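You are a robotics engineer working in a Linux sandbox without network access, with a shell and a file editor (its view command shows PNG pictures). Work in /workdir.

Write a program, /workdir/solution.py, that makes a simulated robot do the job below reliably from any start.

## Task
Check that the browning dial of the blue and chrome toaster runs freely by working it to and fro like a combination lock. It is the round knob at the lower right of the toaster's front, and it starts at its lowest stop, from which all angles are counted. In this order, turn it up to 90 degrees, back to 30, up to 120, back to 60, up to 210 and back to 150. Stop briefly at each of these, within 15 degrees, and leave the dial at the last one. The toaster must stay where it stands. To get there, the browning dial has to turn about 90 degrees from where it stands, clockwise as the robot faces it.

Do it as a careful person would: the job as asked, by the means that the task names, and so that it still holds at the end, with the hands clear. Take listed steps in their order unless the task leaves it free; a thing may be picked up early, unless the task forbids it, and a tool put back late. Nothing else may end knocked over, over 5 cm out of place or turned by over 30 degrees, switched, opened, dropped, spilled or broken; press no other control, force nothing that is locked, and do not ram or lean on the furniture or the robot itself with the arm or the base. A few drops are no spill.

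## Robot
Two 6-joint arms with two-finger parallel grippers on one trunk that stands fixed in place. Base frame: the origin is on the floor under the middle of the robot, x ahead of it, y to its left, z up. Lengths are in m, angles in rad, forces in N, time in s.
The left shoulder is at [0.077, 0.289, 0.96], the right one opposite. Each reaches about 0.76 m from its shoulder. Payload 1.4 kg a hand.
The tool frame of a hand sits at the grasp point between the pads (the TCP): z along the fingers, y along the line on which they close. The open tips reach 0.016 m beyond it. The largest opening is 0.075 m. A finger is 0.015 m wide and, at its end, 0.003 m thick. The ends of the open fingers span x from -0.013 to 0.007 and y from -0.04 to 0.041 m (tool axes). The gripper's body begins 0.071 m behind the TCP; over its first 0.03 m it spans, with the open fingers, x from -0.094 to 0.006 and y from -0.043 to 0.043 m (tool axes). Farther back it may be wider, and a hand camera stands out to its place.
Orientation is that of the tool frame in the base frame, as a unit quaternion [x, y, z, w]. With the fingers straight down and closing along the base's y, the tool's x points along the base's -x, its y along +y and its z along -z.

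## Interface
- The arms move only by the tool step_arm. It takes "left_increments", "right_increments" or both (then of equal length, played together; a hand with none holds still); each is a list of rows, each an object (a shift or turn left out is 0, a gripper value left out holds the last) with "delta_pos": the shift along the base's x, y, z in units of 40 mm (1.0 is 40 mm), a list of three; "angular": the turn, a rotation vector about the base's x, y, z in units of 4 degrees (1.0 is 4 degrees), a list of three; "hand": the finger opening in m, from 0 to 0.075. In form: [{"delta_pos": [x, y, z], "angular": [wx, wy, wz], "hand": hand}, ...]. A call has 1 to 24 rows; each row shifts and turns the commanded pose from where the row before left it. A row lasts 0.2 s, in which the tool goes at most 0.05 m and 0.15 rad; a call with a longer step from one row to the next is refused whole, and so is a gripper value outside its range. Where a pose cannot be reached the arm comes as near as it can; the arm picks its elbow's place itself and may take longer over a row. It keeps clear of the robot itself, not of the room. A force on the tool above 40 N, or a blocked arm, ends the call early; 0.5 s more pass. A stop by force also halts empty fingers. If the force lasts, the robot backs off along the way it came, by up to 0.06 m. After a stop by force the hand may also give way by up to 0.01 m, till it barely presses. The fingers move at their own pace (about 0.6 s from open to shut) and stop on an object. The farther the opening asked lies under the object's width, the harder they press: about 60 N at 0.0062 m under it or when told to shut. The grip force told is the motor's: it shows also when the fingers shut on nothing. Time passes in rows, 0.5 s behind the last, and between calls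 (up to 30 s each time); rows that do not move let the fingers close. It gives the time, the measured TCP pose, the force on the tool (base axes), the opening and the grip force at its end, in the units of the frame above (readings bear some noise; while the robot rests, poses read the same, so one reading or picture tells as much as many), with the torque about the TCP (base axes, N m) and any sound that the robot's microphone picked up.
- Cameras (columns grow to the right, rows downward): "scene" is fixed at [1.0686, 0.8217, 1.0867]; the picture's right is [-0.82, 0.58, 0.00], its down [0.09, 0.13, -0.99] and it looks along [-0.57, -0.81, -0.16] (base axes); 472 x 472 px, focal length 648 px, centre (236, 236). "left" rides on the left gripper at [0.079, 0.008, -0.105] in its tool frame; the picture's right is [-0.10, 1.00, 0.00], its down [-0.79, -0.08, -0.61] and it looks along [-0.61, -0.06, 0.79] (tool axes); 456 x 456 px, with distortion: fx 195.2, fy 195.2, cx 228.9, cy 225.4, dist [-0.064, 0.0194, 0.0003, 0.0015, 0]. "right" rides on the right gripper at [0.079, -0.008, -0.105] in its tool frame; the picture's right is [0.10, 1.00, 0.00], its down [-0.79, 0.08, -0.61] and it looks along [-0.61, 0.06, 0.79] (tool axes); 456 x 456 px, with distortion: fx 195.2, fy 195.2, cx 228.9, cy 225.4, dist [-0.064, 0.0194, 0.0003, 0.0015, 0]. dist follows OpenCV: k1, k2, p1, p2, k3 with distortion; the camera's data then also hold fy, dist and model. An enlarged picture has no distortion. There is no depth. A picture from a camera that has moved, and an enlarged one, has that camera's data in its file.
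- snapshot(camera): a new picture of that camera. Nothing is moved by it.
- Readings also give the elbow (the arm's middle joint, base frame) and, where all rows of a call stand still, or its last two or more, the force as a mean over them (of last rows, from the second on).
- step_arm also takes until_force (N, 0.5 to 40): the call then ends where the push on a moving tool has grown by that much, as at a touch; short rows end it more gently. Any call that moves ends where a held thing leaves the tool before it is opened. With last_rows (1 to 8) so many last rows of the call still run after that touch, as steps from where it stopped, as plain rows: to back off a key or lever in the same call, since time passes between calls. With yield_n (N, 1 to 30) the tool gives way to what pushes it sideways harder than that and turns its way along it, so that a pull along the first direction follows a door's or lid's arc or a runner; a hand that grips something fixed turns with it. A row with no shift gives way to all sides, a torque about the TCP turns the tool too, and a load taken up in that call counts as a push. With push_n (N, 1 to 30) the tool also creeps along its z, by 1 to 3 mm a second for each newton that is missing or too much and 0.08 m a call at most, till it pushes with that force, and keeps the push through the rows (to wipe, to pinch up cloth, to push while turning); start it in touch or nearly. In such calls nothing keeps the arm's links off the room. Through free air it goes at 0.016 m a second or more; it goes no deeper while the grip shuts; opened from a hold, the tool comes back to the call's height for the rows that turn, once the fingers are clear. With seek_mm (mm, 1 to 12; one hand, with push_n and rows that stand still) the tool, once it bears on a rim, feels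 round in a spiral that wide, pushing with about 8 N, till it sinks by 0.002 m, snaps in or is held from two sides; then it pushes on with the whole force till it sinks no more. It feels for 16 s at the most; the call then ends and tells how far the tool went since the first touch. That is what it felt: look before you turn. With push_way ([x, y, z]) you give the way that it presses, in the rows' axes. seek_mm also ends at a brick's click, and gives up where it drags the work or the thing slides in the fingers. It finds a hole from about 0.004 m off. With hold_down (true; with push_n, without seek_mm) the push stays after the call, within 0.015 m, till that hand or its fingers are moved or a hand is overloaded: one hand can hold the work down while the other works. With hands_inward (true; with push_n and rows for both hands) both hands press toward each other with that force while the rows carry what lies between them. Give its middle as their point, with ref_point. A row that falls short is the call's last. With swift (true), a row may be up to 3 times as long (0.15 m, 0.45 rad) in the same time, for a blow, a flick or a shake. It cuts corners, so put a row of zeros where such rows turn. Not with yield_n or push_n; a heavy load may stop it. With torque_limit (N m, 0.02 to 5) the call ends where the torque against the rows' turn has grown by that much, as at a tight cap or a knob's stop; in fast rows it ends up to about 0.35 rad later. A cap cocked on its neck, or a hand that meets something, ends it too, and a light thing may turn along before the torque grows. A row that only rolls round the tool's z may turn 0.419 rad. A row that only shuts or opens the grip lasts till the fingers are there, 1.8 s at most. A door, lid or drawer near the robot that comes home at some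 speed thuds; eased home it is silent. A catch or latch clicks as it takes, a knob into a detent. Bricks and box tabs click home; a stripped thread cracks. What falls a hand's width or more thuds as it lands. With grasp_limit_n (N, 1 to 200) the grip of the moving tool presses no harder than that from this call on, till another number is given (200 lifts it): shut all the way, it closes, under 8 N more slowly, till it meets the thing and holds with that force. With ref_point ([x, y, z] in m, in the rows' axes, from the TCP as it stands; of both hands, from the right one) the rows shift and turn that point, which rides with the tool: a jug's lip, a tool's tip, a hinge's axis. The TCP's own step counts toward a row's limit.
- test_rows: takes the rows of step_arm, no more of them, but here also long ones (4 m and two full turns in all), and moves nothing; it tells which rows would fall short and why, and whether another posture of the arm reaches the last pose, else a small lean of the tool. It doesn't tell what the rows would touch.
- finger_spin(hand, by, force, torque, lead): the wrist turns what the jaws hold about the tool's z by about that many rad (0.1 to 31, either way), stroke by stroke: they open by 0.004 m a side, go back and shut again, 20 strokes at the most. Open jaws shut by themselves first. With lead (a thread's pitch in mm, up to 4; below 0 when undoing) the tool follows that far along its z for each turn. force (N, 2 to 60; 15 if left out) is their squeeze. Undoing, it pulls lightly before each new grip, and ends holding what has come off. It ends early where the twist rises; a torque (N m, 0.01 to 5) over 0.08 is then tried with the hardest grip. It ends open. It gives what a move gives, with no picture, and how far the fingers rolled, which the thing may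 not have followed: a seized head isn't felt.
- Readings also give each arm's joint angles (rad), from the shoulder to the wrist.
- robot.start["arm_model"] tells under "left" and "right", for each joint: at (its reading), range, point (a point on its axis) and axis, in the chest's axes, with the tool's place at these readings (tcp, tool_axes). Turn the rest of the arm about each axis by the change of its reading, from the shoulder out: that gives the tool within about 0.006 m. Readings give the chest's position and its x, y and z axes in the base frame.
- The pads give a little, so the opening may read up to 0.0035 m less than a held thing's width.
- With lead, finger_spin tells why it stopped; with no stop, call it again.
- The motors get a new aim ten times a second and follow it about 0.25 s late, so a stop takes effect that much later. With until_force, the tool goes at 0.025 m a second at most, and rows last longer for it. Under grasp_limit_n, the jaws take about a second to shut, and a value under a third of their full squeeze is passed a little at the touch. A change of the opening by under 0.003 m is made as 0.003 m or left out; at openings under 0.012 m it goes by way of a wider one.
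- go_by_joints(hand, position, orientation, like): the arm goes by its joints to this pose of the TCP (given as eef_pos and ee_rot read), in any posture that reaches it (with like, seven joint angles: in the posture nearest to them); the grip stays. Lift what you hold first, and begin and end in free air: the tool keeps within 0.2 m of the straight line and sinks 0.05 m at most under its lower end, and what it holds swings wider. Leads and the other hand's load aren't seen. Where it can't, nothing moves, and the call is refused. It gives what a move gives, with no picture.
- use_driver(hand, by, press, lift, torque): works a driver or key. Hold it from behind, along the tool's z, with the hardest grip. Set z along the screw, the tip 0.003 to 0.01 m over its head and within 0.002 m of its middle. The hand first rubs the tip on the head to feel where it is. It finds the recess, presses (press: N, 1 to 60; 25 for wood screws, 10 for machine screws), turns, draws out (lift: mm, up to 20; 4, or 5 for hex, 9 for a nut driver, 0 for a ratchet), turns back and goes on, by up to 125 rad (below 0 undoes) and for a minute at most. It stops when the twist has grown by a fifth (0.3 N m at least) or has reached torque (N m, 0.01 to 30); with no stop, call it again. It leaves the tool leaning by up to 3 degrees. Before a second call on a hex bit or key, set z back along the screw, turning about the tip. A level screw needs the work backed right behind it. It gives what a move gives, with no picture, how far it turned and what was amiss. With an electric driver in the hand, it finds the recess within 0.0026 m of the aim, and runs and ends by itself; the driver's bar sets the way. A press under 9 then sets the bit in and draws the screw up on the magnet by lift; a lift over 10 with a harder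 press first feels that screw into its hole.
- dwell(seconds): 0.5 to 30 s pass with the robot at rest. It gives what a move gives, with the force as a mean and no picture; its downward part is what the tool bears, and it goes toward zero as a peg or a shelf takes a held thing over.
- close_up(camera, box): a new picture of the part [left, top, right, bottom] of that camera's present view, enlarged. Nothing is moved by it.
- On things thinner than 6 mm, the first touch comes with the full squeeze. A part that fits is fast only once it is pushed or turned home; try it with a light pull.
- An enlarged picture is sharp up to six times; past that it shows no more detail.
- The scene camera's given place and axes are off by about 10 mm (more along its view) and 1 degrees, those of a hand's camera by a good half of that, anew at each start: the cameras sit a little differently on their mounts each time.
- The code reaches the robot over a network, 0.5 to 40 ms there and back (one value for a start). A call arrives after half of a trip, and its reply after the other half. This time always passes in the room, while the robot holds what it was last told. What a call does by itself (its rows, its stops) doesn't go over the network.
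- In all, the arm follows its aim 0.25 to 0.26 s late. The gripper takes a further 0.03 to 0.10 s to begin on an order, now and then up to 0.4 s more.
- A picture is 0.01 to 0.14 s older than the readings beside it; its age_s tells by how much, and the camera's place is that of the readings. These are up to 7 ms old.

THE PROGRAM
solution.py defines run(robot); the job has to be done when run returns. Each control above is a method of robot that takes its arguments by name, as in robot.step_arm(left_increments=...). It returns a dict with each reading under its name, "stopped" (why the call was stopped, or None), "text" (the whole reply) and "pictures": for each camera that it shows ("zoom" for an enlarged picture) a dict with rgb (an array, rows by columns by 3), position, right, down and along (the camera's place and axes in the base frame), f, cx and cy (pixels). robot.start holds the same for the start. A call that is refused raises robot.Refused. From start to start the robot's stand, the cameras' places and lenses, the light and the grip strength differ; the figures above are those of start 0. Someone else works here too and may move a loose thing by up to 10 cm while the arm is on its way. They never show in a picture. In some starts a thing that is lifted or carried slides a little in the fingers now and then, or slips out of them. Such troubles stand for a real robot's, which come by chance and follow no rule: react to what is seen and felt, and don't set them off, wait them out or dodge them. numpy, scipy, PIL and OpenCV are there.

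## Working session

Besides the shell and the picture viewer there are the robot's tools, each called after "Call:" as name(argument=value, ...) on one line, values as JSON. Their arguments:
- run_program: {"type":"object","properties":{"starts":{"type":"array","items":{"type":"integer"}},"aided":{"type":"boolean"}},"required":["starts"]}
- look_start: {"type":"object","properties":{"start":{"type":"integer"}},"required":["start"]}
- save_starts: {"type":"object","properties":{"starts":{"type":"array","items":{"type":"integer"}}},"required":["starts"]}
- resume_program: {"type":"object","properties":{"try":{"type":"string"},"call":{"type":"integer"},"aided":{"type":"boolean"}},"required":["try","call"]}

Start 0 reads:
clock: 0.0
left_eef_pos: [0.314, 0.1154, 0.9905]
left_ee_rot: [0.002, 1.0, 0.001, 0.004]
left_ft_force: [-0.8, 0.6, 0.4]
left_wrist_torque: [0.0, -0.03, -0.02]
left_width: 0.075
left_grasp_force: 0.0
left_joint angles: [0.559, 0.298, 0.0, 1.436, 1.4, 1.576, 0.553]
left_elbow: [0.1429, 0.2479, 1.2121]
right_eef_pos: [0.3094, -0.1223, 0.9732]
right_ee_rot: [-0.002, 1.0, 0.004, -0.001]
right_ft_force: [-0.9, 0.2, 0.1]
right_wrist_torque: [0.01, -0.01, -0.01]
right_width: 0.075
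right_grasp_force: 0.1
right_joint angles: [0.541, 0.271, 0.0, 1.546, 1.325, 1.564, 0.539]
right_elbow: [0.1369, -0.253, 1.2142]
chest position: [-0.0002, 0.0, 0.9599]
chest axes: [[1.0, 0.0002, 0.0], [-0.0002, 1.0, 0.0], [0.0, 0.0, 1.0]]
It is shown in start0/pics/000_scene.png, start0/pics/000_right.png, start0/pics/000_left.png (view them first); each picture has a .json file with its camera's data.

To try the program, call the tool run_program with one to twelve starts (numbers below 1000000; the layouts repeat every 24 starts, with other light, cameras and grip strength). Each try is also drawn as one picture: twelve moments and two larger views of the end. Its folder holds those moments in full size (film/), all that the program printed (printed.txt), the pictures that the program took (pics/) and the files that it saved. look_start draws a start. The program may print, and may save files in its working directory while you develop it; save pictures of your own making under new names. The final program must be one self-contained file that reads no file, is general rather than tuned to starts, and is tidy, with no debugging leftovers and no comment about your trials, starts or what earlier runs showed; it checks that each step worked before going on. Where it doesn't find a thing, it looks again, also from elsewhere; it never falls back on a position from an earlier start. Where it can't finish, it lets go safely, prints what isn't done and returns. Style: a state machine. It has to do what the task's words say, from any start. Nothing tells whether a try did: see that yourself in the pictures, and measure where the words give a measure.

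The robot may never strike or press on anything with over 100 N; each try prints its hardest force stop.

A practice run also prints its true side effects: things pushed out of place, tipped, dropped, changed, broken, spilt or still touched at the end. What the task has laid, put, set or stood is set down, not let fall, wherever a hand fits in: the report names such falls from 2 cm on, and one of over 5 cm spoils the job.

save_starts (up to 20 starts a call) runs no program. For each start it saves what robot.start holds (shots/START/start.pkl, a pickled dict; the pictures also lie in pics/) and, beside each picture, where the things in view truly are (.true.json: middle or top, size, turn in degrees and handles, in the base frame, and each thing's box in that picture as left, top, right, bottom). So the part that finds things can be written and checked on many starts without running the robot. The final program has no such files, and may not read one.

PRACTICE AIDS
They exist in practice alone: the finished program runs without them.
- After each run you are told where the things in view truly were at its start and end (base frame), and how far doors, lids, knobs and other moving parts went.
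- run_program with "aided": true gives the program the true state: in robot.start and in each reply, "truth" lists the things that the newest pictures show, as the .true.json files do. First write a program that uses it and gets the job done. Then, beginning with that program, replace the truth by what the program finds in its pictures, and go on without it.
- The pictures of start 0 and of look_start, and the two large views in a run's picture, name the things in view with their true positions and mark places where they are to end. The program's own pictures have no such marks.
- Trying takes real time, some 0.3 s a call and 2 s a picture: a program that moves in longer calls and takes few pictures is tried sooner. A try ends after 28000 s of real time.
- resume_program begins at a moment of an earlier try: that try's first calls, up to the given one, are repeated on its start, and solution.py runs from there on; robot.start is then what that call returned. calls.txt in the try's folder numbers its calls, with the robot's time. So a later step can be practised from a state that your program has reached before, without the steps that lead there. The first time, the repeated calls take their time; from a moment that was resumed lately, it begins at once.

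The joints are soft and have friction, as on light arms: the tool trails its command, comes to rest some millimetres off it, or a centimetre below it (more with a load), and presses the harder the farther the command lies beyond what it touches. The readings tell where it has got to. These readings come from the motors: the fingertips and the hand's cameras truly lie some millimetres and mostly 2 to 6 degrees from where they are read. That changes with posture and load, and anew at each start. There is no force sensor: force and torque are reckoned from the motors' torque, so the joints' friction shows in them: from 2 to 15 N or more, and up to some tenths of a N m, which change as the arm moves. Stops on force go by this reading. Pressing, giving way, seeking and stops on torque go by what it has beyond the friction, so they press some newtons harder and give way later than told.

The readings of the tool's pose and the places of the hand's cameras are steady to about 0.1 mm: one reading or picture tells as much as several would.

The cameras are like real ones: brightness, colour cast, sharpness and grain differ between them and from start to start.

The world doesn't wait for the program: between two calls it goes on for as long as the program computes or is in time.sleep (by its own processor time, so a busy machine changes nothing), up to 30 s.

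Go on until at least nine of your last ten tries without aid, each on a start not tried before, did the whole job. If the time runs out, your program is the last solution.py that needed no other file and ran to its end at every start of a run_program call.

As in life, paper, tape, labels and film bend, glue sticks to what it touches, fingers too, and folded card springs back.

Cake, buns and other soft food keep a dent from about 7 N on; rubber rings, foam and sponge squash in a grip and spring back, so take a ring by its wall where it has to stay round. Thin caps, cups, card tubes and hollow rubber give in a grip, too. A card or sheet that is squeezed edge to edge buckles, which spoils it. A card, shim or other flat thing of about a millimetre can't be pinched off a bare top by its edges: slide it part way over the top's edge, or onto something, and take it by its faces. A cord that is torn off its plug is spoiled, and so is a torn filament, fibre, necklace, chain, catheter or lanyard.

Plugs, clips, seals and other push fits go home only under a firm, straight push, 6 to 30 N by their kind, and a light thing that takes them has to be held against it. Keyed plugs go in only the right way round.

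```bash
cd /workdir && ls -laR . | head -50 && cat start0/pics/*.json && python3 -c "import cv2, scipy, numpy; print(cv2.__version__, scipy.__version__, numpy.__version__)"; nproc
```

```text
.:
total 16
drwxr-xr-x  4 agent agent 4096 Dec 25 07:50 .
drwxr-xr-x 22 root  root  4096 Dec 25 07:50 ..
drwxr-xr-x  2 agent agent 4096 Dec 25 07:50 pics
drwxr-xr-x  3 agent agent 4096 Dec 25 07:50 start0

./pics:
total 8
drwxr-xr-x 2 agent agent 4096 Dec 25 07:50 .
drwxr-xr-x 4 agent agent 4096 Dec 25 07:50 ..

./start0:
total 12
drwxr-xr-x 3 agent agent 4096 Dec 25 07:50 .
drwxr-xr-x 4 agent agent 4096 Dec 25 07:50 ..
drwxr-xr-x 2 agent agent 4096 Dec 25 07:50 pics

./start0/pics:
total 812
drwxr-xr-x 2 agent agent   4096 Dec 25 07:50 .
drwxr-xr-x 3 agent agent   4096 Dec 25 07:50 ..
-rw-r--r-- 1 agent agent    274 Jan  1  1970 000_left.json
-rw-r--r-- 1 agent agent 263465 Jan  1  1970 000_left.png
-rw-r--r-- 1 agent agent    275 Jan  1  1970 000_right.json
-rw-r--r-- 1 agent agent 260638 Jan  1  1970 000_right.png
-rw-r--r-- 1 agent agent    198 Jan  1  1970 000_scene.json
-rw-r--r-- 1 agent agent 279636 Jan  1  1970 000_scene.png
{"position": [0.2338, 0.1226, 1.0948], "right": [0.1008, 0.9949, 0.001], "down": [0.7814, -0.0798, 0.619], "along": [0.6159, -0.0615, -0.7854], "f": 195.2, "cx": 228.9, "cy": 225.4, "fy": 195.2, "dist": [-0.064, 0.0194, 0.0003, 0.0015, 0], "model": "radial", "age_s": 0.035}{"position": [0.2302, -0.1312, 1.0775], "right": [-0.1005, 0.9949, 0.0063], "down": [0.788, 0.0757, 0.6111], "along": [0.6074, 0.0663, -0.7916], "f": 195.2, "cx": 228.9, "cy": 225.4, "fy": 195.2, "dist": [-0.064, 0.0194, 0.0003, 0.0015, 0], "model": "radial", "age_s": 0.028}{"position": [1.0686, 0.8217, 1.0867], "right": [-0.8158, 0.5783, 0.0], "down": [0.0922, 0.1301, -0.9872], "along":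 [-0.5709, -0.8054, -0.1595], "f": 648.4, "cx": 236.0, "cy": 236.0, "age_s": 0.047}4.12.0 1.16.1 2.3.5
2
```

View /workdir/start0/pics/000_scene.png

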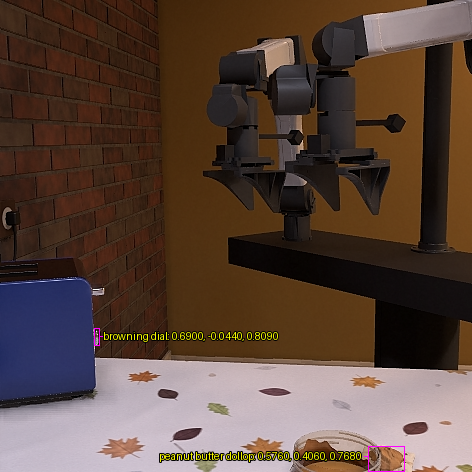

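View /workdir/start0/pics/000_right.png

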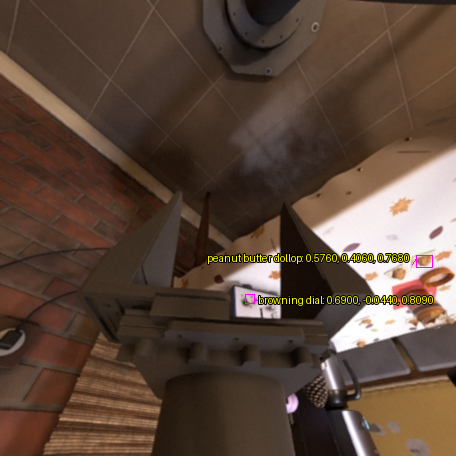

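View /workdir/start0/pics/000_left.png

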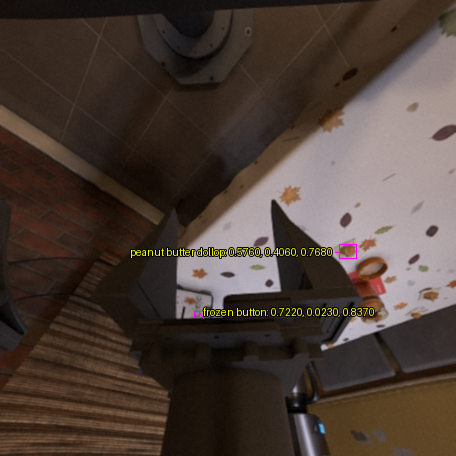

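Call:
save_starts(starts=[0,1,2,3,4,5,6,7,8,9,10,11])

```text
shots/0: start.pkl, pics/000_scene.true.json, pics/000_right.true.json, pics/000_left.true.json
shots/1: start.pkl, pics/000_scene.true.json, pics/000_right.true.json, pics/000_left.true.json
shots/2: start.pkl, pics/000_scene.true.json, pics/000_right.true.json, pics/000_left.true.json
shots/3: start.pkl, pics/000_scene.true.json, pics/000_right.true.json, pics/000_left.true.json
shots/4: start.pkl, pics/000_scene.true.json, pics/000_right.true.json, pics/000_left.true.json
shots/5: start.pkl, pics/000_scene.true.json, pics/000_right.true.json, pics/000_left.true.json
shots/6: start.pkl, pics/000_scene.true.json, pics/000_right.true.json, pics/000_left.true.json
shots/7: start.pkl, pics/000_scene.true.json, pics/000_right.true.json, pics/000_left.true.json
shots/8: start.pkl, pics/000_scene.true.json, pics/000_right.true.json, pics/000_left.true.json
shots/9: start.pkl, pics/000_scene.true.json, pics/000_right.true.json, pics/000_left.true.json
shots/10: start.pkl, pics/000_scene.true.json, pics/000_right.true.json, pics/000_left.true.json
shots/11: start.pkl, pics/000_scene.true.json, pics/000_right.true.json, pics/000_left.true.json
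```

```bash
cd /workdir && ls shots/0 shots/0/pics && for f in shots/0/pics/*.true.json; do echo $f; cat $f; echo; done; python3 -c "
import pickle
d=pickle.load(open('shots/0/start.pkl','rb'))
for k,v in d.items():
    if k=='pictures':
        for c,p in v.items(): print(c,{a:(b if a!='rgb' else b.shape) for a,b in p.items()})
    else: print(k,repr(v))
"
```

```text
shots/0:
pics
start.pkl

shots/0/pics:
000_left.json
000_left.png
000_left.true.json
000_right.json
000_right.png
000_right.true.json
000_scene.json
000_scene.png
000_scene.true.json
shots/0/pics/000_left.true.json
{"time_s": 0.0, "things": [{"name": "browning dial", "centre": [0.69, -0.044, 0.809], "handles": [[0.688, -0.043, 0.809]], "moves": "turns", "axis": [0.94, -0.34, 0.0], "pivot": [0.697, -0.047, 0.809], "now": 0.0, "shut_open": [0.0, 250.0]}, {"name": "frozen button", "centre": [0.722, 0.023, 0.837], "handles": [[0.72, 0.024, 0.837]], "moves": "slides", "axis": [0.94, -0.34, 0.0], "now": -0.0, "shut_open": [0.0, 0.002], "box": [194, 311, 199, 317]}, {"name": "peanut butter dollop", "centre": [0.576, 0.406, 0.768], "corners": [[0.572, 0.388, 0.767], [0.593, 0.415, 0.767], [0.585, 0.423, 0.767], [0.559, 0.408, 0.768]], "top_z": 0.775, "box": [339, 244, 356, 258]}]}
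shots/0/pics/000_right.true.json
{"time_s": 0.0, "things": [{"name": "browning dial", "centre": [0.69, -0.044, 0.809], "handles": [[0.688, -0.043, 0.809]], "moves": "turns", "axis": [0.94, -0.34, 0.0], "pivot": [0.697, -0.047, 0.809], "now": 0.0, "shut_open": [0.0, 250.0], "box": [245, 294, 254, 303]}, {"name": "frozen button", "centre": [0.722, 0.023, 0.837], "handles": [[0.72, 0.024, 0.837]], "moves": "slides", "axis": [0.94, -0.34, 0.0], "now": -0.0, "shut_open": [0.0, 0.002]}, {"name": "peanut butter dollop", "centre": [0.576, 0.406, 0.768], "corners": [[0.572, 0.388, 0.767], [0.593, 0.415, 0.767], [0.585, 0.423, 0.767], [0.559, 0.408, 0.768]], "top_z": 0.775, "box": [416, 255, 432, 267]}]}
shots/0/pics/000_scene.true.json
{"time_s": 0.0, "things": [{"name": "browning dial", "centre": [0.69, -0.044, 0.809], "handles": [[0.688, -0.043, 0.809]], "moves": "turns", "axis": [0.94, -0.34, 0.0], "pivot": [0.697, -0.047, 0.809], "now": 0.0, "shut_open": [0.0, 250.0], "box": [94, 328, 99, 345]}, {"name": "frozen button", "centre": [0.722, 0.023, 0.837], "handles": [[0.72, 0.024, 0.837]], "moves": "slides", "axis": [0.94, -0.34, 0.0], "now": -0.0, "shut_open": [0.0, 0.002]}, {"name": "peanut butter dollop", "centre": [0.576, 0.406, 0.768], "corners": [[0.572, 0.388, 0.767], [0.593, 0.415, 0.767], [0.585, 0.423, 0.767], [0.559, 0.408, 0.768]], "top_z": 0.775, "box": [368, 446, 404, 471]}]}
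stopped None
text 'clock: 0.0\nleft_eef_pos: [0.314, 0.1154, 0.9905]\nleft_ee_rot: [0.002, 1.0, 0.001, 0.004]\nleft_ft_force: [-0.8, 0.6, 0.4]\nleft_wrist_torque: [0.0, -0.03, -0.02]\nleft_width: 0.075\nleft_grasp_force: 0.0\nleft_joint angles: [0.559, 0.298, 0.0, 1.436, 1.4, 1.576, 0.553]\nleft_elbow: [0.1429, 0.2479, 1.2121]\nright_eef_pos: [0.3094, -0.1223, 0.9732]\nright_ee_rot: [-0.002, 1.0, 0.004, -0.001]\nright_ft_force: [-0.9, 0.2, 0.1]\nright_wrist_torque: [0.01, -0.01, -0.01]\nright_width: 0.075\nright_grasp_force: 0.1\nright_joint angles: [0.541, 0.271, 0.0, 1.546, 1.325, 1.564, 0.539]\nright_elbow: [0.1369, -0.253, 1.2142]\nchest position: [-0.0002, 0.0, 0.9599]\nchest axes: [[1.0, 0.0002, 0.0], [-0.0002, 1.0, 0.0], [0.0, 0.0, 1.0]]'
clock 0.0
left_eef_pos [0.314, 0.1154, 0.9905]
left_ee_rot [0.002, 1.0, 0.001, 0.004]
left_ft_force [-0.8, 0.6, 0.4]
left_wrist_torque [0.0, -0.03, -0.02]
left_width 0.075
left_grasp_force 0.0
left_joint angles [0.559, 0.298, 0.0, 1.436, 1.4, 1.576, 0.553]
left_elbow [0.1429, 0.2479, 1.2121]
right_eef_pos [0.3094, -0.1223, 0.9732]
right_ee_rot [-0.002, 1.0, 0.004, -0.001]
right_ft_force [-0.9, 0.2, 0.1]
right_wrist_torque [0.01, -0.01, -0.01]
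right_width 0.075
right_grasp_force 0.1
right_joint angles [0.541, 0.271, 0.0, 1.546, 1.325, 1.564, 0.539]
right_elbow [0.1369, -0.253, 1.2142]
chest position [-0.0002, 0.0, 0.9599]
chest axes [[1.0, 0.0002, 0.0], [-0.0002, 1.0, 0.0], [0.0, 0.0, 1.0]]
scene {'position': array([1.0686, 0.8217, 1.0867]), 'right': array([-0.8158,  0.5783,  0.    ]), 'down': array([ 0.0922,  0.1301, -0.9872]), 'along': array([-0.5709, -0.8054, -0.1595]), 'f': 648.4, 'cx': 236.0, 'cy': 236.0, 'age_s': 0.047, 'rgb': (472, 472, 3)}
right {'position': array([ 0.2302, -0.1312,  1.0775]), 'right': array([-0.1005,  0.9949,  0.0063]), 'down': array([0.788 , 0.0757, 0.6111]), 'along': array([ 0.6074,  0.0663, -0.7916]), 'f': 195.2, 'cx': 228.9, 'cy': 225.4, 'fy': 195.2, 'dist': array([-0.064 ,  0.0194,  0.0003,  0.0015,  0.    ]), 'model': 'radial', 'age_s': 0.028, 'rgb': (456, 456, 3)}
left {'position': array([0.2338, 0.1226, 1.0948]), 'right': array([0.1008, 0.9949, 0.001 ]), 'down': array([ 0.7814, -0.0798,  0.619 ]), 'along': array([ 0.6159, -0.0615, -0.7854]), 'f': 195.2, 'cx': 228.9, 'cy': 225.4, 'fy': 195.2, 'dist': array([-0.064 ,  0.0194,  0.0003,  0.0015,  0.    ]), 'model': 'radial', 'age_s': 0.035, 'rgb': (456, 456, 3)}
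arm_model {'left': {'at': [0.55798, 0.29863, 0.0, 1.4371, 1.3994, 1.57638, 0.55414], 'range': [[-2.58309, 3.01942], [-1.53589, 2.05949], [0.0, 0.0], [0.03491, 3.05433], [-1.53589, 1.53589], [0.03491, 3.10669], [-2.05949, 2.05949]], 'point': [[0.06, 0.3, -0.0409], [0.077, 0.2894, 0.0], [0.077, 0.2894, 0.0], [0.1429, 0.2483, 0.2523], [0.3562, 0.1151, 0.2713], [0.3902, 0.094, 0.1975], [0.3569, 0.1149, 0.162]], 'axis': [[0.0, 0.0, -1.0], [0.5294, 0.8483, 0.0], [0.0, 0.0, 0.0], [0.5294, 0.8483, 0.0], [0.5294, 0.8483, 0.0], [0.8483, -0.5294, 0.0064], [-0.0084, -0.0013, 1.0]], 'slides': [False, False, False, False, False, False, False], 'tcp': [0.314, 0.1153, 0.0306], 'tool_axes': [[-1.0, 0.0038, -0.0084], [0.0038, 1.0, 0.0014], [0.0084, 0.0013, -1.0]]}, 'right': {'at': [0.54158, 0.26983, 0.0, 1.54549, 1.32453, 1.56347, 0.53896], 'range': [[-2.58309, 3.01942], [-1.53589, 2.05949], [0.0, 0.0], [0.03491, 3.05433], [-1.53589, 1.53589], [0.03491, 3.10669], [-2.05949, 2.05949]], 'point': [[0.06, -0.3, -0.0409], [0.0771, -0.2897, 0.0], [0.0771, -0.2897, 0.0], [0.1374, -0.2534, 0.2544], [0.3536, -0.1234, 0.2533], [0.3875, -0.103, 0.1794], [0.3536, -0.1231, 0.144]], 'axis': [[0.0, 0.0, 1.0], [-0.5155, 0.8569, 0.0], [0.0, 0.0, 0.0], [-0.5155, 0.8569, 0.0], [-0.5155, 0.8569, 0.0], [-0.8569, -0.5155, -0.0016], [-0.0024, 0.0072, -1.0]], 'slides': [False, False, False, False, False, False, False], 'tcp': [0.3093, -0.1222, 0.0131], 'tool_axes': [[-1.0, -0.0026, 0.0024], [-0.0026, 1.0, 0.0072], [-0.0024, 0.0072, -1.0]]}}
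```

Call:
save_starts(starts=[12,13,14,15,16,17,18,19,20,21,22,23])

```text
shots/12: start.pkl, pics/000_scene.true.json, pics/000_right.true.json, pics/000_left.true.json
shots/13: start.pkl, pics/000_scene.true.json, pics/000_right.true.json, pics/000_left.true.json
shots/14: start.pkl, pics/000_scene.true.json, pics/000_right.true.json, pics/000_left.true.json
shots/15: start.pkl, pics/000_scene.true.json, pics/000_right.true.json, pics/000_left.true.json
shots/16: start.pkl, pics/000_scene.true.json, pics/000_right.true.json, pics/000_left.true.json
shots/17: start.pkl, pics/000_scene.true.json, pics/000_right.true.json, pics/000_left.true.json
shots/18: start.pkl, pics/000_scene.true.json, pics/000_right.true.json, pics/000_left.true.json
shots/19: start.pkl, pics/000_scene.true.json, pics/000_right.true.json, pics/000_left.true.json
shots/20: start.pkl, pics/000_scene.true.json, pics/000_right.true.json, pics/000_left.true.json
shots/21: start.pkl, pics/000_scene.true.json, pics/000_right.true.json, pics/000_left.true.json
shots/22: start.pkl, pics/000_scene.true.json, pics/000_right.true.json, pics/000_left.true.json
shots/23: start.pkl, pics/000_scene.true.json, pics/000_right.true.json, pics/000_left.true.json
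```

```bash
cd /workdir && python3 -c "
import pickle,json,glob,cv2,numpy as np
for s in range(24):
    try: d=pickle.load(open(f'shots/{s}/start.pkl','rb'))
    except: continue
    t=json.load(open(f'shots/{s}/pics/000_scene.true.json'))
    print(s,d['left_eef_pos'],d['right_eef_pos'],d['chest position'],d['pictures']['scene']['position'],d['pictures']['scene']['along'],d['pictures']['scene']['f'])
    for th in t['things']:
        print('    ',th['name'],th['centre'],th.get('axis'),th.get('now'),th.get('box'))
"
```

```text
0 [0.314, 0.1154, 0.9905] [0.3094, -0.1223, 0.9732] [-0.0002, 0.0, 0.9599] [1.0686 0.8217 1.0867] [-0.5709 -0.8054 -0.1595] 648.4
     browning dial [0.69, -0.044, 0.809] [0.94, -0.34, 0.0] 0.0 [94, 328, 99, 345]
     frozen button [0.722, 0.023, 0.837] [0.94, -0.34, 0.0] -0.0 None
     peanut butter dollop [0.576, 0.406, 0.768] None None [368, 446, 404, 471]
1 [0.2906, 0.1667, 1.0113] [0.3016, -0.1421, 0.9837] [0.0001, -0.0001, 0.9601] [0.9735 0.5759 1.045 ] [-0.6346 -0.7501 -0.1861] 555.9
     browning dial [0.76, 0.027, 0.809] [0.94, -0.34, 0.0] 0.0 [45, 337, 58, 361]
2 [0.3738, 0.1296, 0.9218] [0.3506, -0.1804, 0.9625] [0.0002, 0.0002, 0.9599] [0.1379 0.5734 1.1876] [ 0.485  -0.8145 -0.3183] 648.4
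     browning dial [0.725, -0.009, 0.809] [0.94, -0.34, 0.0] 0.0 [71, 310, 89, 329]
     frozen button [0.757, 0.058, 0.837] [0.94, -0.34, 0.0] -0.0 [16, 306, 27, 317]
     reheat button [0.757, 0.058, 0.813] [0.94, -0.34, 0.0] -0.0 [17, 323, 29, 334]
     cancel button [0.757, 0.058, 0.789] [0.94, -0.34, 0.0] -0.0 [19, 340, 30, 351]
     peanut butter dollop [0.611, 0.441, 0.768] None None None
     topped cracker [0.61, 0.441, 0.762] None None None
     peanut butter dollop [0.664, 0.404, 0.769] None None None
     topped cracker [0.665, 0.405, 0.762] None None None
3 [0.2654, 0.0686, 0.9753] [0.3476, -0.1863, 0.9571] [-0.0, -0.0001, 0.96] [0.741  0.5993 1.1003] [-0.3803 -0.8897 -0.2525] 572.5
     browning dial [0.69, -0.044, 0.809] [0.94, -0.34, 0.0] 0.0 [31, 352, 46, 375]
     frozen button [0.722, 0.023, 0.837] [0.94, -0.34, 0.0] -0.0 [8, 365, 15, 380]
4 [0.2945, 0.1557, 1.0107] [0.2533, -0.1006, 1.015] [-0.0, 0.0001, 0.9601] [0.1689 0.6938 1.145 ] [ 0.3951 -0.8877 -0.2362] 607.0
     browning dial [0.76, 0.026, 0.809] [0.94, -0.34, 0.0] 0.0 [58, 311, 73, 327]
5 [0.2941, 0.1589, 1.0125] [0.3732, -0.1272, 0.9208] [-0.0, 0.0002, 0.9601] [0.948  0.5055 1.1833] [-0.6189 -0.6698 -0.4103] 564.5
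     browning dial [0.725, -0.009, 0.809] [0.94, -0.34, 0.0] 0.0 [66, 351, 77, 374]
6 [0.304, 0.1393, 0.9638] [0.284, -0.1755, 1.0053] [0.0001, 0.0, 0.96] [ 0.138  -0.7033  1.0973] [ 0.4235  0.8861 -0.1884] 648.4
     browning dial [0.69, -0.044, 0.809] [0.94, -0.34, 0.0] 0.0 [384, 323, 398, 342]
     peanut butter dollop [0.576, 0.406, 0.768] None None [179, 284, 199, 295]
     topped cracker [0.575, 0.406, 0.762] None None [170, 290, 208, 299]
     peanut butter dollop [0.629, 0.369, 0.769] None None [213, 284, 235, 297]
     topped cracker [0.63, 0.369, 0.762] None None [207, 289, 239, 300]
7 [0.2954, 0.1583, 1.0169] [0.3623, -0.1571, 0.9212] [0.0, 0.0002, 0.96] [0.0382 0.5708 1.2406] [ 0.5941 -0.7358 -0.3251] 648.4
     browning dial [0.76, 0.026, 0.809] [0.94, -0.34, 0.0] 0.0 [73, 322, 90, 338]
8 [0.3071, 0.1304, 0.9747] [0.2567, -0.0887, 0.996] [0.0001, -0.0001, 0.9601] [0.8847 0.543  1.1634] [-0.5331 -0.759  -0.3737] 570.9
     browning dial [0.725, -0.009, 0.809] [0.94, -0.34, 0.0] 0.0 [60, 329, 74, 352]
9 [0.3674, 0.1469, 0.9213] [0.2918, -0.1607, 0.9903] [0.0, 0.0001, 0.96] [ 0.1662 -0.6878  1.1118] [ 0.4358  0.8752 -0.2098] 648.4
     browning dial [0.69, -0.044, 0.809] [0.94, -0.34, 0.0] 0.0 [351, 313, 365, 333]
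     peanut butter dollop [0.576, 0.406, 0.768] None None [144, 274, 165, 285]
     topped cracker [0.575, 0.406, 0.762] None None [135, 279, 175, 289]
     peanut butter dollop [0.629, 0.369, 0.769] None None [179, 272, 202, 286]
     topped cracker [0.63, 0.369, 0.762] None None [173, 279, 206, 289]
     frozen button [0.722, 0.023, 0.837] [0.94, -0.34, 0.0] -0.0 [345, 281, 349, 291]
     reheat button [0.722, 0.023, 0.813] [0.94, -0.34, 0.0] -0.0 [344, 297, 349, 307]
     cancel button [0.722, 0.023, 0.789] [0.94, -0.34, 0.0] -0.0 [343, 313, 348, 323]
10 [0.3464, 0.1862, 0.942] [0.3741, -0.1204, 0.921] [0.0, 0.0001, 0.96] [0.9188 0.6203 1.0601] [-0.5433 -0.8147 -0.2025] 565.1
     browning dial [0.76, 0.026, 0.809] [0.94, -0.34, 0.0] 0.0 [59, 352, 73, 376]
11 [0.2596, 0.0826, 1.0057] [0.3616, -0.1567, 0.9207] [-0.0001, -0.0001, 0.96] [0.0222 0.5746 1.0789] [ 0.6048 -0.7807 -0.1575] 648.4
     browning dial [0.725, -0.009, 0.809] [0.94, -0.34, 0.0] 0.0 [83, 320, 100, 338]
12 [0.2616, 0.0763, 0.9942] [0.3349, -0.2062, 0.9817] [-0.0, 0.0001, 0.9597] [0.7943 0.5311 1.2068] [-0.4508 -0.7827 -0.4291] 558.3
     browning dial [0.69, -0.044, 0.809] [0.94, -0.34, 0.0] 0.0 [66, 320, 79, 340]
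13 [0.3118, 0.1181, 0.9569] [0.2597, -0.0794, 1.0137] [0.0001, -0.0001, 0.9601] [ 0.0633 -0.9326  1.3116] [ 0.3972  0.8652 -0.306 ] 648.4
     browning dial [0.76, 0.027, 0.809] [0.94, -0.34, 0.0] 0.0 [359, 279, 368, 292]
14 [0.3631, 0.1546, 0.9439] [0.2982, -0.1502, 0.9888] [0.0001, 0.0001, 0.96] [0.0148 0.9431 1.1807] [ 0.4235 -0.8824 -0.2049] 648.4
     browning dial [0.725, -0.009, 0.809] [0.94, -0.34, 0.0] 0.0 [118, 309, 130, 322]
     frozen button [0.757, 0.058, 0.837] [0.94, -0.34, 0.0] -0.0 [82, 304, 90, 312]
     peanut butter dollop [0.611, 0.441, 0.768] None None None
     topped cracker [0.61, 0.441, 0.762] None None [0, 460, 9, 472]
     reheat button [0.757, 0.058, 0.813] [0.94, -0.34, 0.0] -0.0 [83, 317, 90, 325]
     peanut butter dollop [0.664, 0.404, 0.769] None None None
     topped cracker [0.665, 0.405, 0.762] None None None
     cancel button [0.757, 0.058, 0.789] [0.94, -0.34, 0.0] -0.0 [84, 330, 91, 337]
15 [0.2534, 0.101, 1.0044] [0.3054, -0.1306, 0.9936] [0.0001, 0.0001, 0.96] [0.9434 0.5842 1.0762] [-0.5753 -0.7832 -0.236 ] 586.4
     browning dial [0.76, 0.027, 0.809] [0.94, -0.34, 0.0] 0.0 [65, 357, 80, 381]
16 [0.259, 0.083, 0.9873] [0.3599, -0.1613, 0.921] [0.0001, -0.0001, 0.9601] [0.0868 1.0043 1.1202] [ 0.3634 -0.9188 -0.1544] 648.4
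     browning dial [0.725, -0.009, 0.809] [0.94, -0.34, 0.0] 0.0 [126, 278, 137, 291]
17 [0.3669, 0.1477, 0.9209] [0.31, -0.1216, 0.9636] [0.0001, 0.0001, 0.9599] [0.8611 0.5971 1.1521] [-0.445  -0.8223 -0.3546] 592.3
     browning dial [0.76, 0.027, 0.809] [0.94, -0.34, 0.0] 0.0 [71, 333, 85, 356]
     frozen button [0.792, 0.094, 0.837] [0.94, -0.34, 0.0] -0.0 [59, 352, 64, 366]
     reheat button [0.792, 0.094, 0.813] [0.94, -0.34, 0.0] -0.0 [61, 372, 67, 387]
     cancel button [0.792, 0.094, 0.789] [0.94, -0.34, 0.0] -0.0 [64, 392, 69, 407]
18 [0.3095, 0.1253, 0.9933] [0.3121, -0.1213, 1.0011] [0.0, 0.0, 0.9601] [0.0653 0.9032 1.3695] [ 0.3911 -0.8455 -0.3635] 648.4
     browning dial [0.725, -0.009, 0.809] [0.94, -0.34, 0.0] 0.0 [127, 292, 138, 305]
19 [0.3191, 0.0955, 0.9649] [0.3015, -0.1421, 0.9666] [-0.0001, -0.0, 0.96] [1.0493 0.8626 1.1294] [-0.5188 -0.8298 -0.2057] 648.4
     browning dial [0.725, -0.009, 0.809] [0.94, -0.34, 0.0] 0.0 [105, 298, 114, 315]
20 [0.3538, 0.1785, 0.9413] [0.3868, -0.2121, 0.9204] [-0.0002, -0.0001, 0.9602] [0.9397 0.5165 1.1165] [-0.624  -0.7184 -0.3074] 569.7
     browning dial [0.725, -0.009, 0.809] [0.94, -0.34, 0.0] 0.0 [52, 367, 64, 392]
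     peanut butter dollop [0.611, 0.441, 0.768] None None None
     topped cracker [0.61, 0.441, 0.762] None None None
     peanut butter dollop [0.664, 0.404, 0.769] None None None
     topped cracker [0.665, 0.405, 0.762] None None None
     frozen button [0.757, 0.058, 0.837] [0.94, -0.34, 0.0] -0.0 [53, 387, 56, 402]
     reheat button [0.757, 0.058, 0.813] [0.94, -0.34, 0.0] -0.0 [55, 409, 59, 425]
     cancel button [0.757, 0.058, 0.789] [0.94, -0.34, 0.0] -0.0 [57, 431, 61, 446]
21 [0.3059, 0.1331, 0.9604] [0.316, -0.103, 0.9781] [0.0001, -0.0002, 0.96] [0.2113 0.6512 1.1666] [ 0.3772 -0.8856 -0.271 ] 648.4
     browning dial [0.725, -0.009, 0.809] [0.94, -0.34, 0.0] 0.0 [63, 312, 79, 330]
22 [0.3011, 0.1461, 0.9743] [0.3012, -0.1419, 0.9738] [-0.0, 0.0001, 0.96] [ 0.02   -0.5841  1.1439] [ 0.574   0.7865 -0.2279] 648.4
     browning dial [0.725, -0.009, 0.809] [0.94, -0.34, 0.0] 0.0 [395, 315, 409, 332]
23 [0.3102, 0.1224, 0.9605] [0.3094, -0.1196, 0.9993] [0.0, -0.0001, 0.96] [0.8706 0.5549 1.1676] [-0.5095 -0.7744 -0.375 ] 574.4
     browning dial [0.725, -0.009, 0.809] [0.94, -0.34, 0.0] 0.0 [67, 347, 81, 370]
```

```bash
cd /workdir && mkdir -p dev && python3 -c "
import cv2,numpy as np
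for k in range(2):
  ims=[cv2.imread(f'shots/{s}/pics/000_scene.png') for s in range(12*k,12*k+12)]
  rows=[np.hstack(ims[i*4:i*4+4]) for i in range(3)]
  cv2.imwrite(f'dev/scenes{k}.png',np.vstack(rows))
"
```

```text
(no output)
```

View /workdir/dev/scenes0.png

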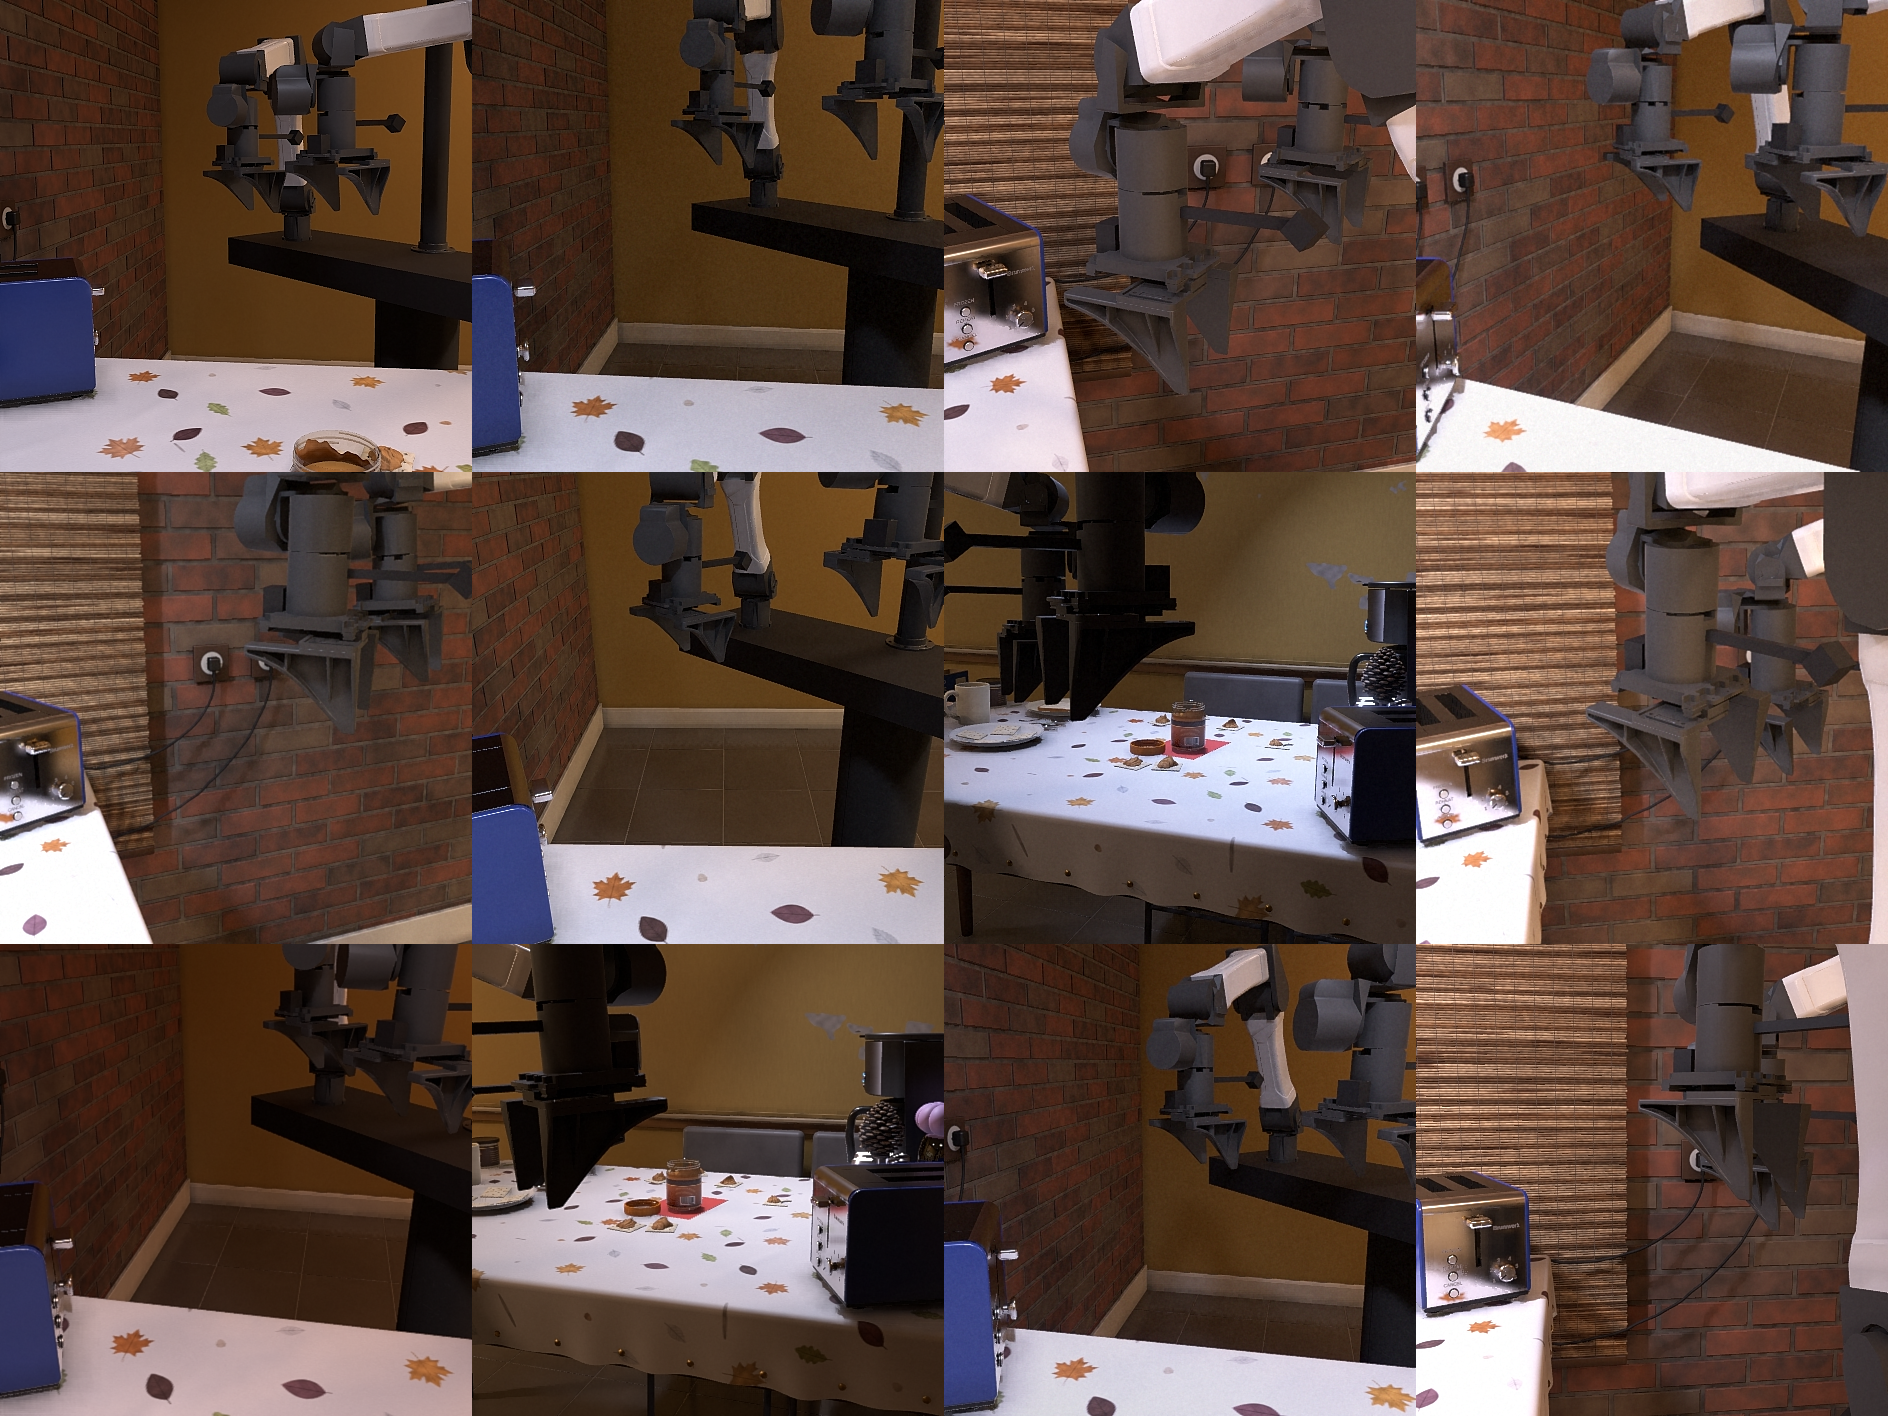

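View /workdir/dev/scenes1.png

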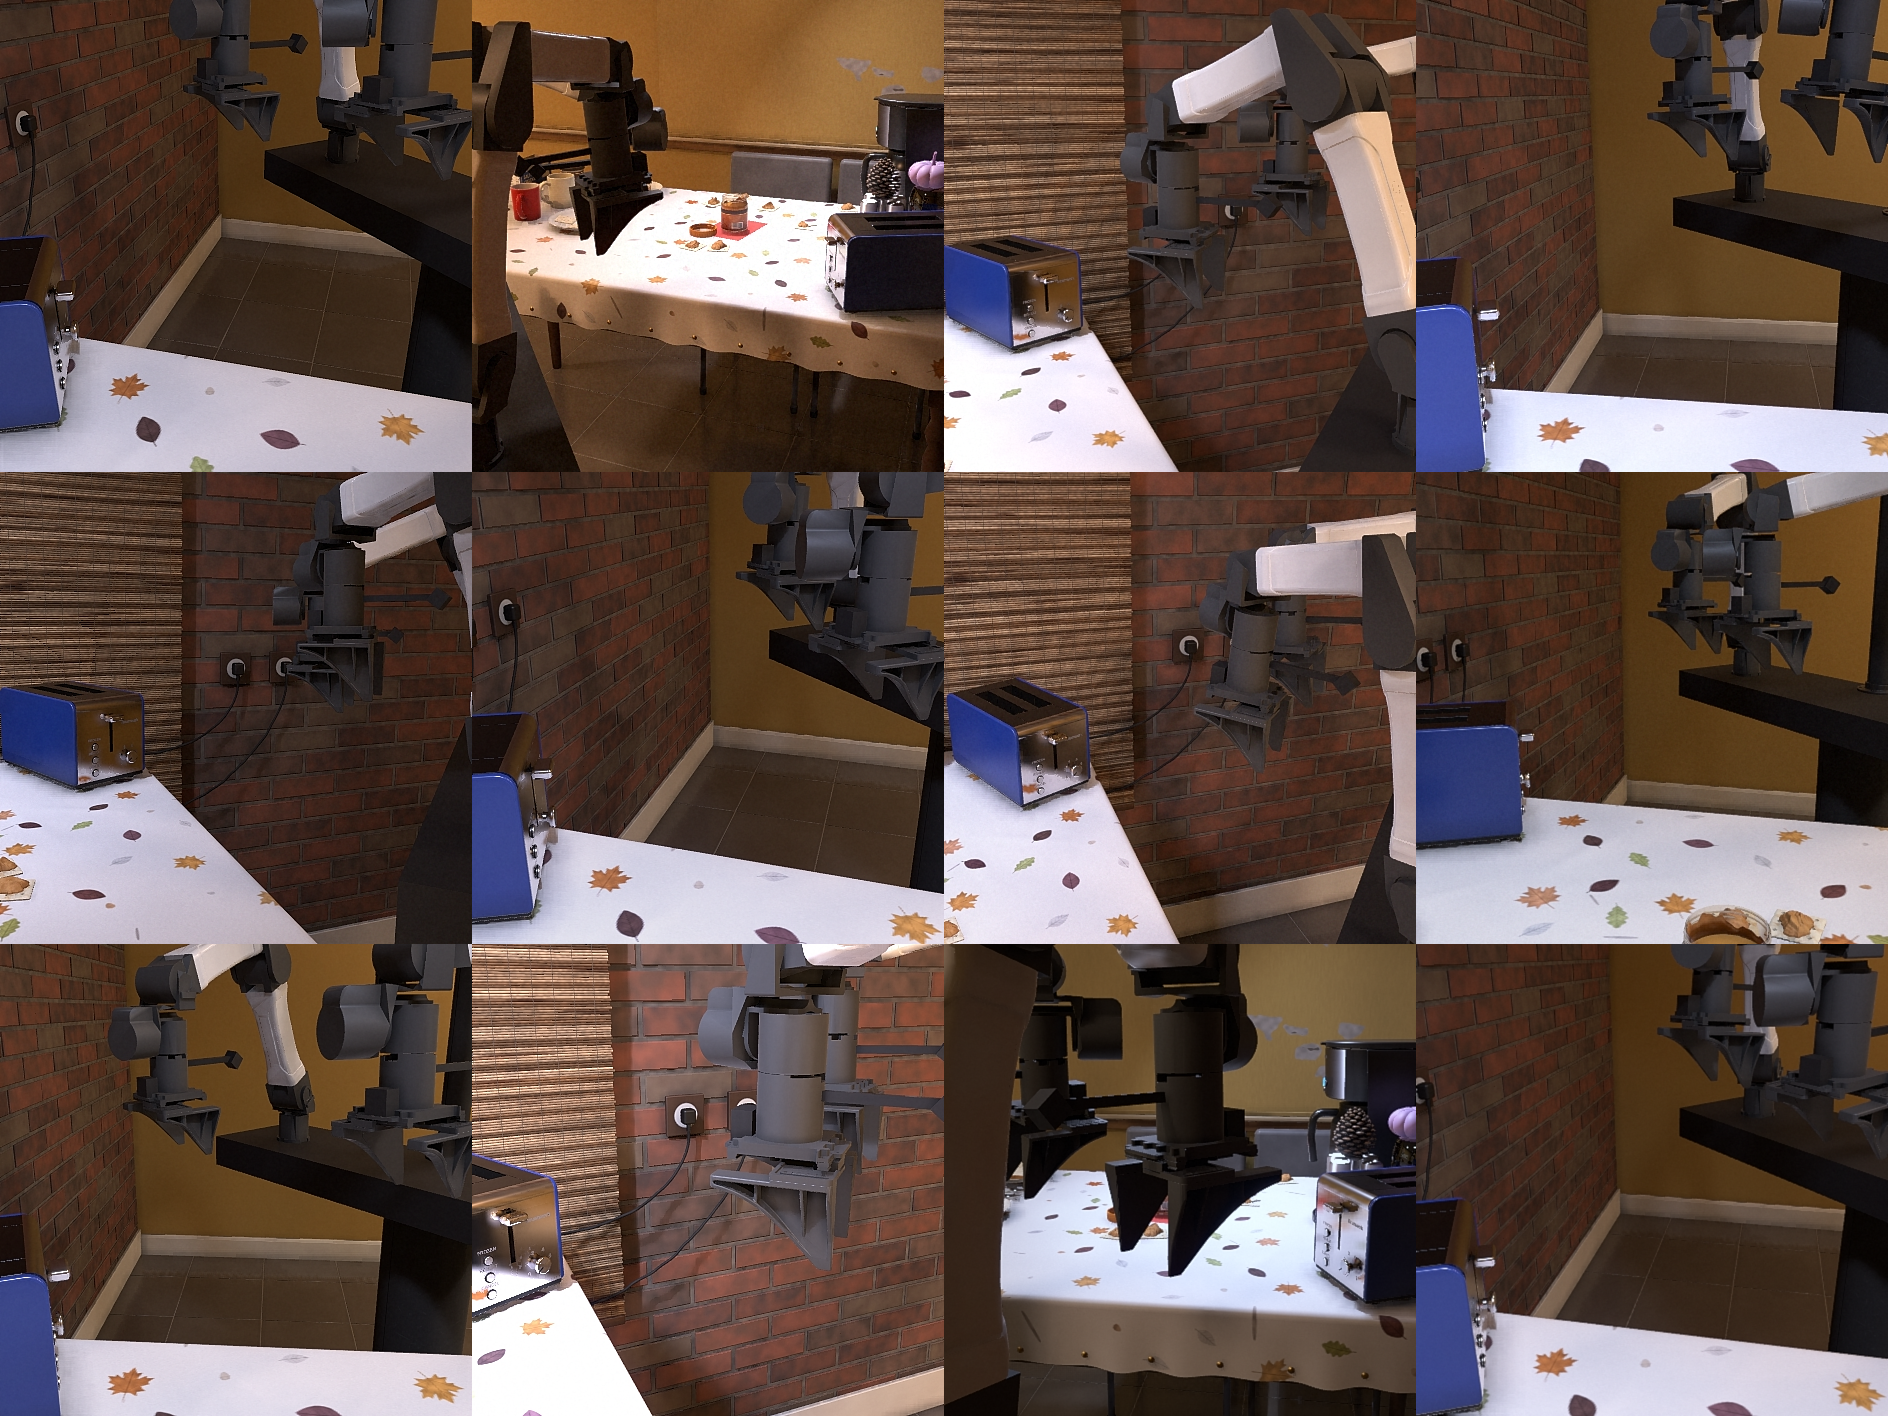

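```bash
cd /workdir && cat > dev/geo.py <<'E'
import pickle,numpy as np,cv2
def load(s): return pickle.load(open(f'/workdir/shots/{s}/start.pkl','rb'))
def ray(p,u,v):
    if 'dist' in p and p.get('dist') is not None:
        K=np.array([[p['f'],0,p['cx']],[0,p['fy'],p['cy']],[0,0,1]])
        x,y=cv2.undistortPoints(np.array([[[u,v]]],float),K,np.array(p['dist'],float))[0,0]
    else: x,y=(u-p['cx'])/p['f'],(v-p['cy'])/p['f']
    return np.array(p['along'])+x*np.array(p['right'])+y*np.array(p['down'])
def onz(p,u,v,z):
    r=ray(p,u,v);o=np.array(p['position']);return o+r*(z-o[2])/r[2]
E
python3 -c "
import sys;sys.path.insert(0,'dev')
from geo import *
for s in (2,14,16,18,22,11,21):
    d=load(s);p=d['pictures']['scene']
    im=cv2.cvtColor(p['rgb'],cv2.COLOR_RGB2BGR)
    # top-down ortho at z=.757
    xs=np.linspace(1.0,0.3,700);ys=np.linspace(0.35,-0.35,700)
    X,Y=np.meshgrid(xs,ys,indexing='ij');P=np.stack([X,Y,0*X+.757],-1)-p['position']
    z=P@p['along'];u=p['cx']+p['f']*(P@p['right'])/z;v=p['cy']+p['f']*(P@p['down'])/z
    o=cv2.remap(im,u.astype('f4'),v.astype('f4'),cv2.INTER_LINEAR)
    import json
    t=[x for x in json.load(open(f'shots/{s}/pics/000_scene.true.json'))['things'] if 'dial' in x['name']][0]
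    c=np.array(t['centre']);a=np.array(t['axis'])
    f=lambda q:(int((0.35-q[1])*1000),int((1-q[0])*1000))
    for k in range(0,5): cv2.circle(o,f(c-a*0.05*k),3,(0,255,0),-1)
    cv2.imwrite(f'dev/top{s}.png',o)
cv2.imwrite('dev/top.png',np.vstack([np.hstack([cv2.imread(f'dev/top{s}.png') for s in ss]) for ss in ((14,16),(18,22))]))
ims=[]
for s,(x,y) in ((2,(0,190)),(21,(0,200)),(11,(0,210)),(15,(0,270))):
    im=cv2.imread(f'shots/{s}/pics/000_scene.png')[y:y+180,x:x+130]
    ims.append(cv2.resize(im,None,fx=3.5,fy=3.5,interpolation=cv2.INTER_CUBIC))
cv2.imwrite('dev/crop.png',np.hstack(ims))
"
```

```text
(no output)
```

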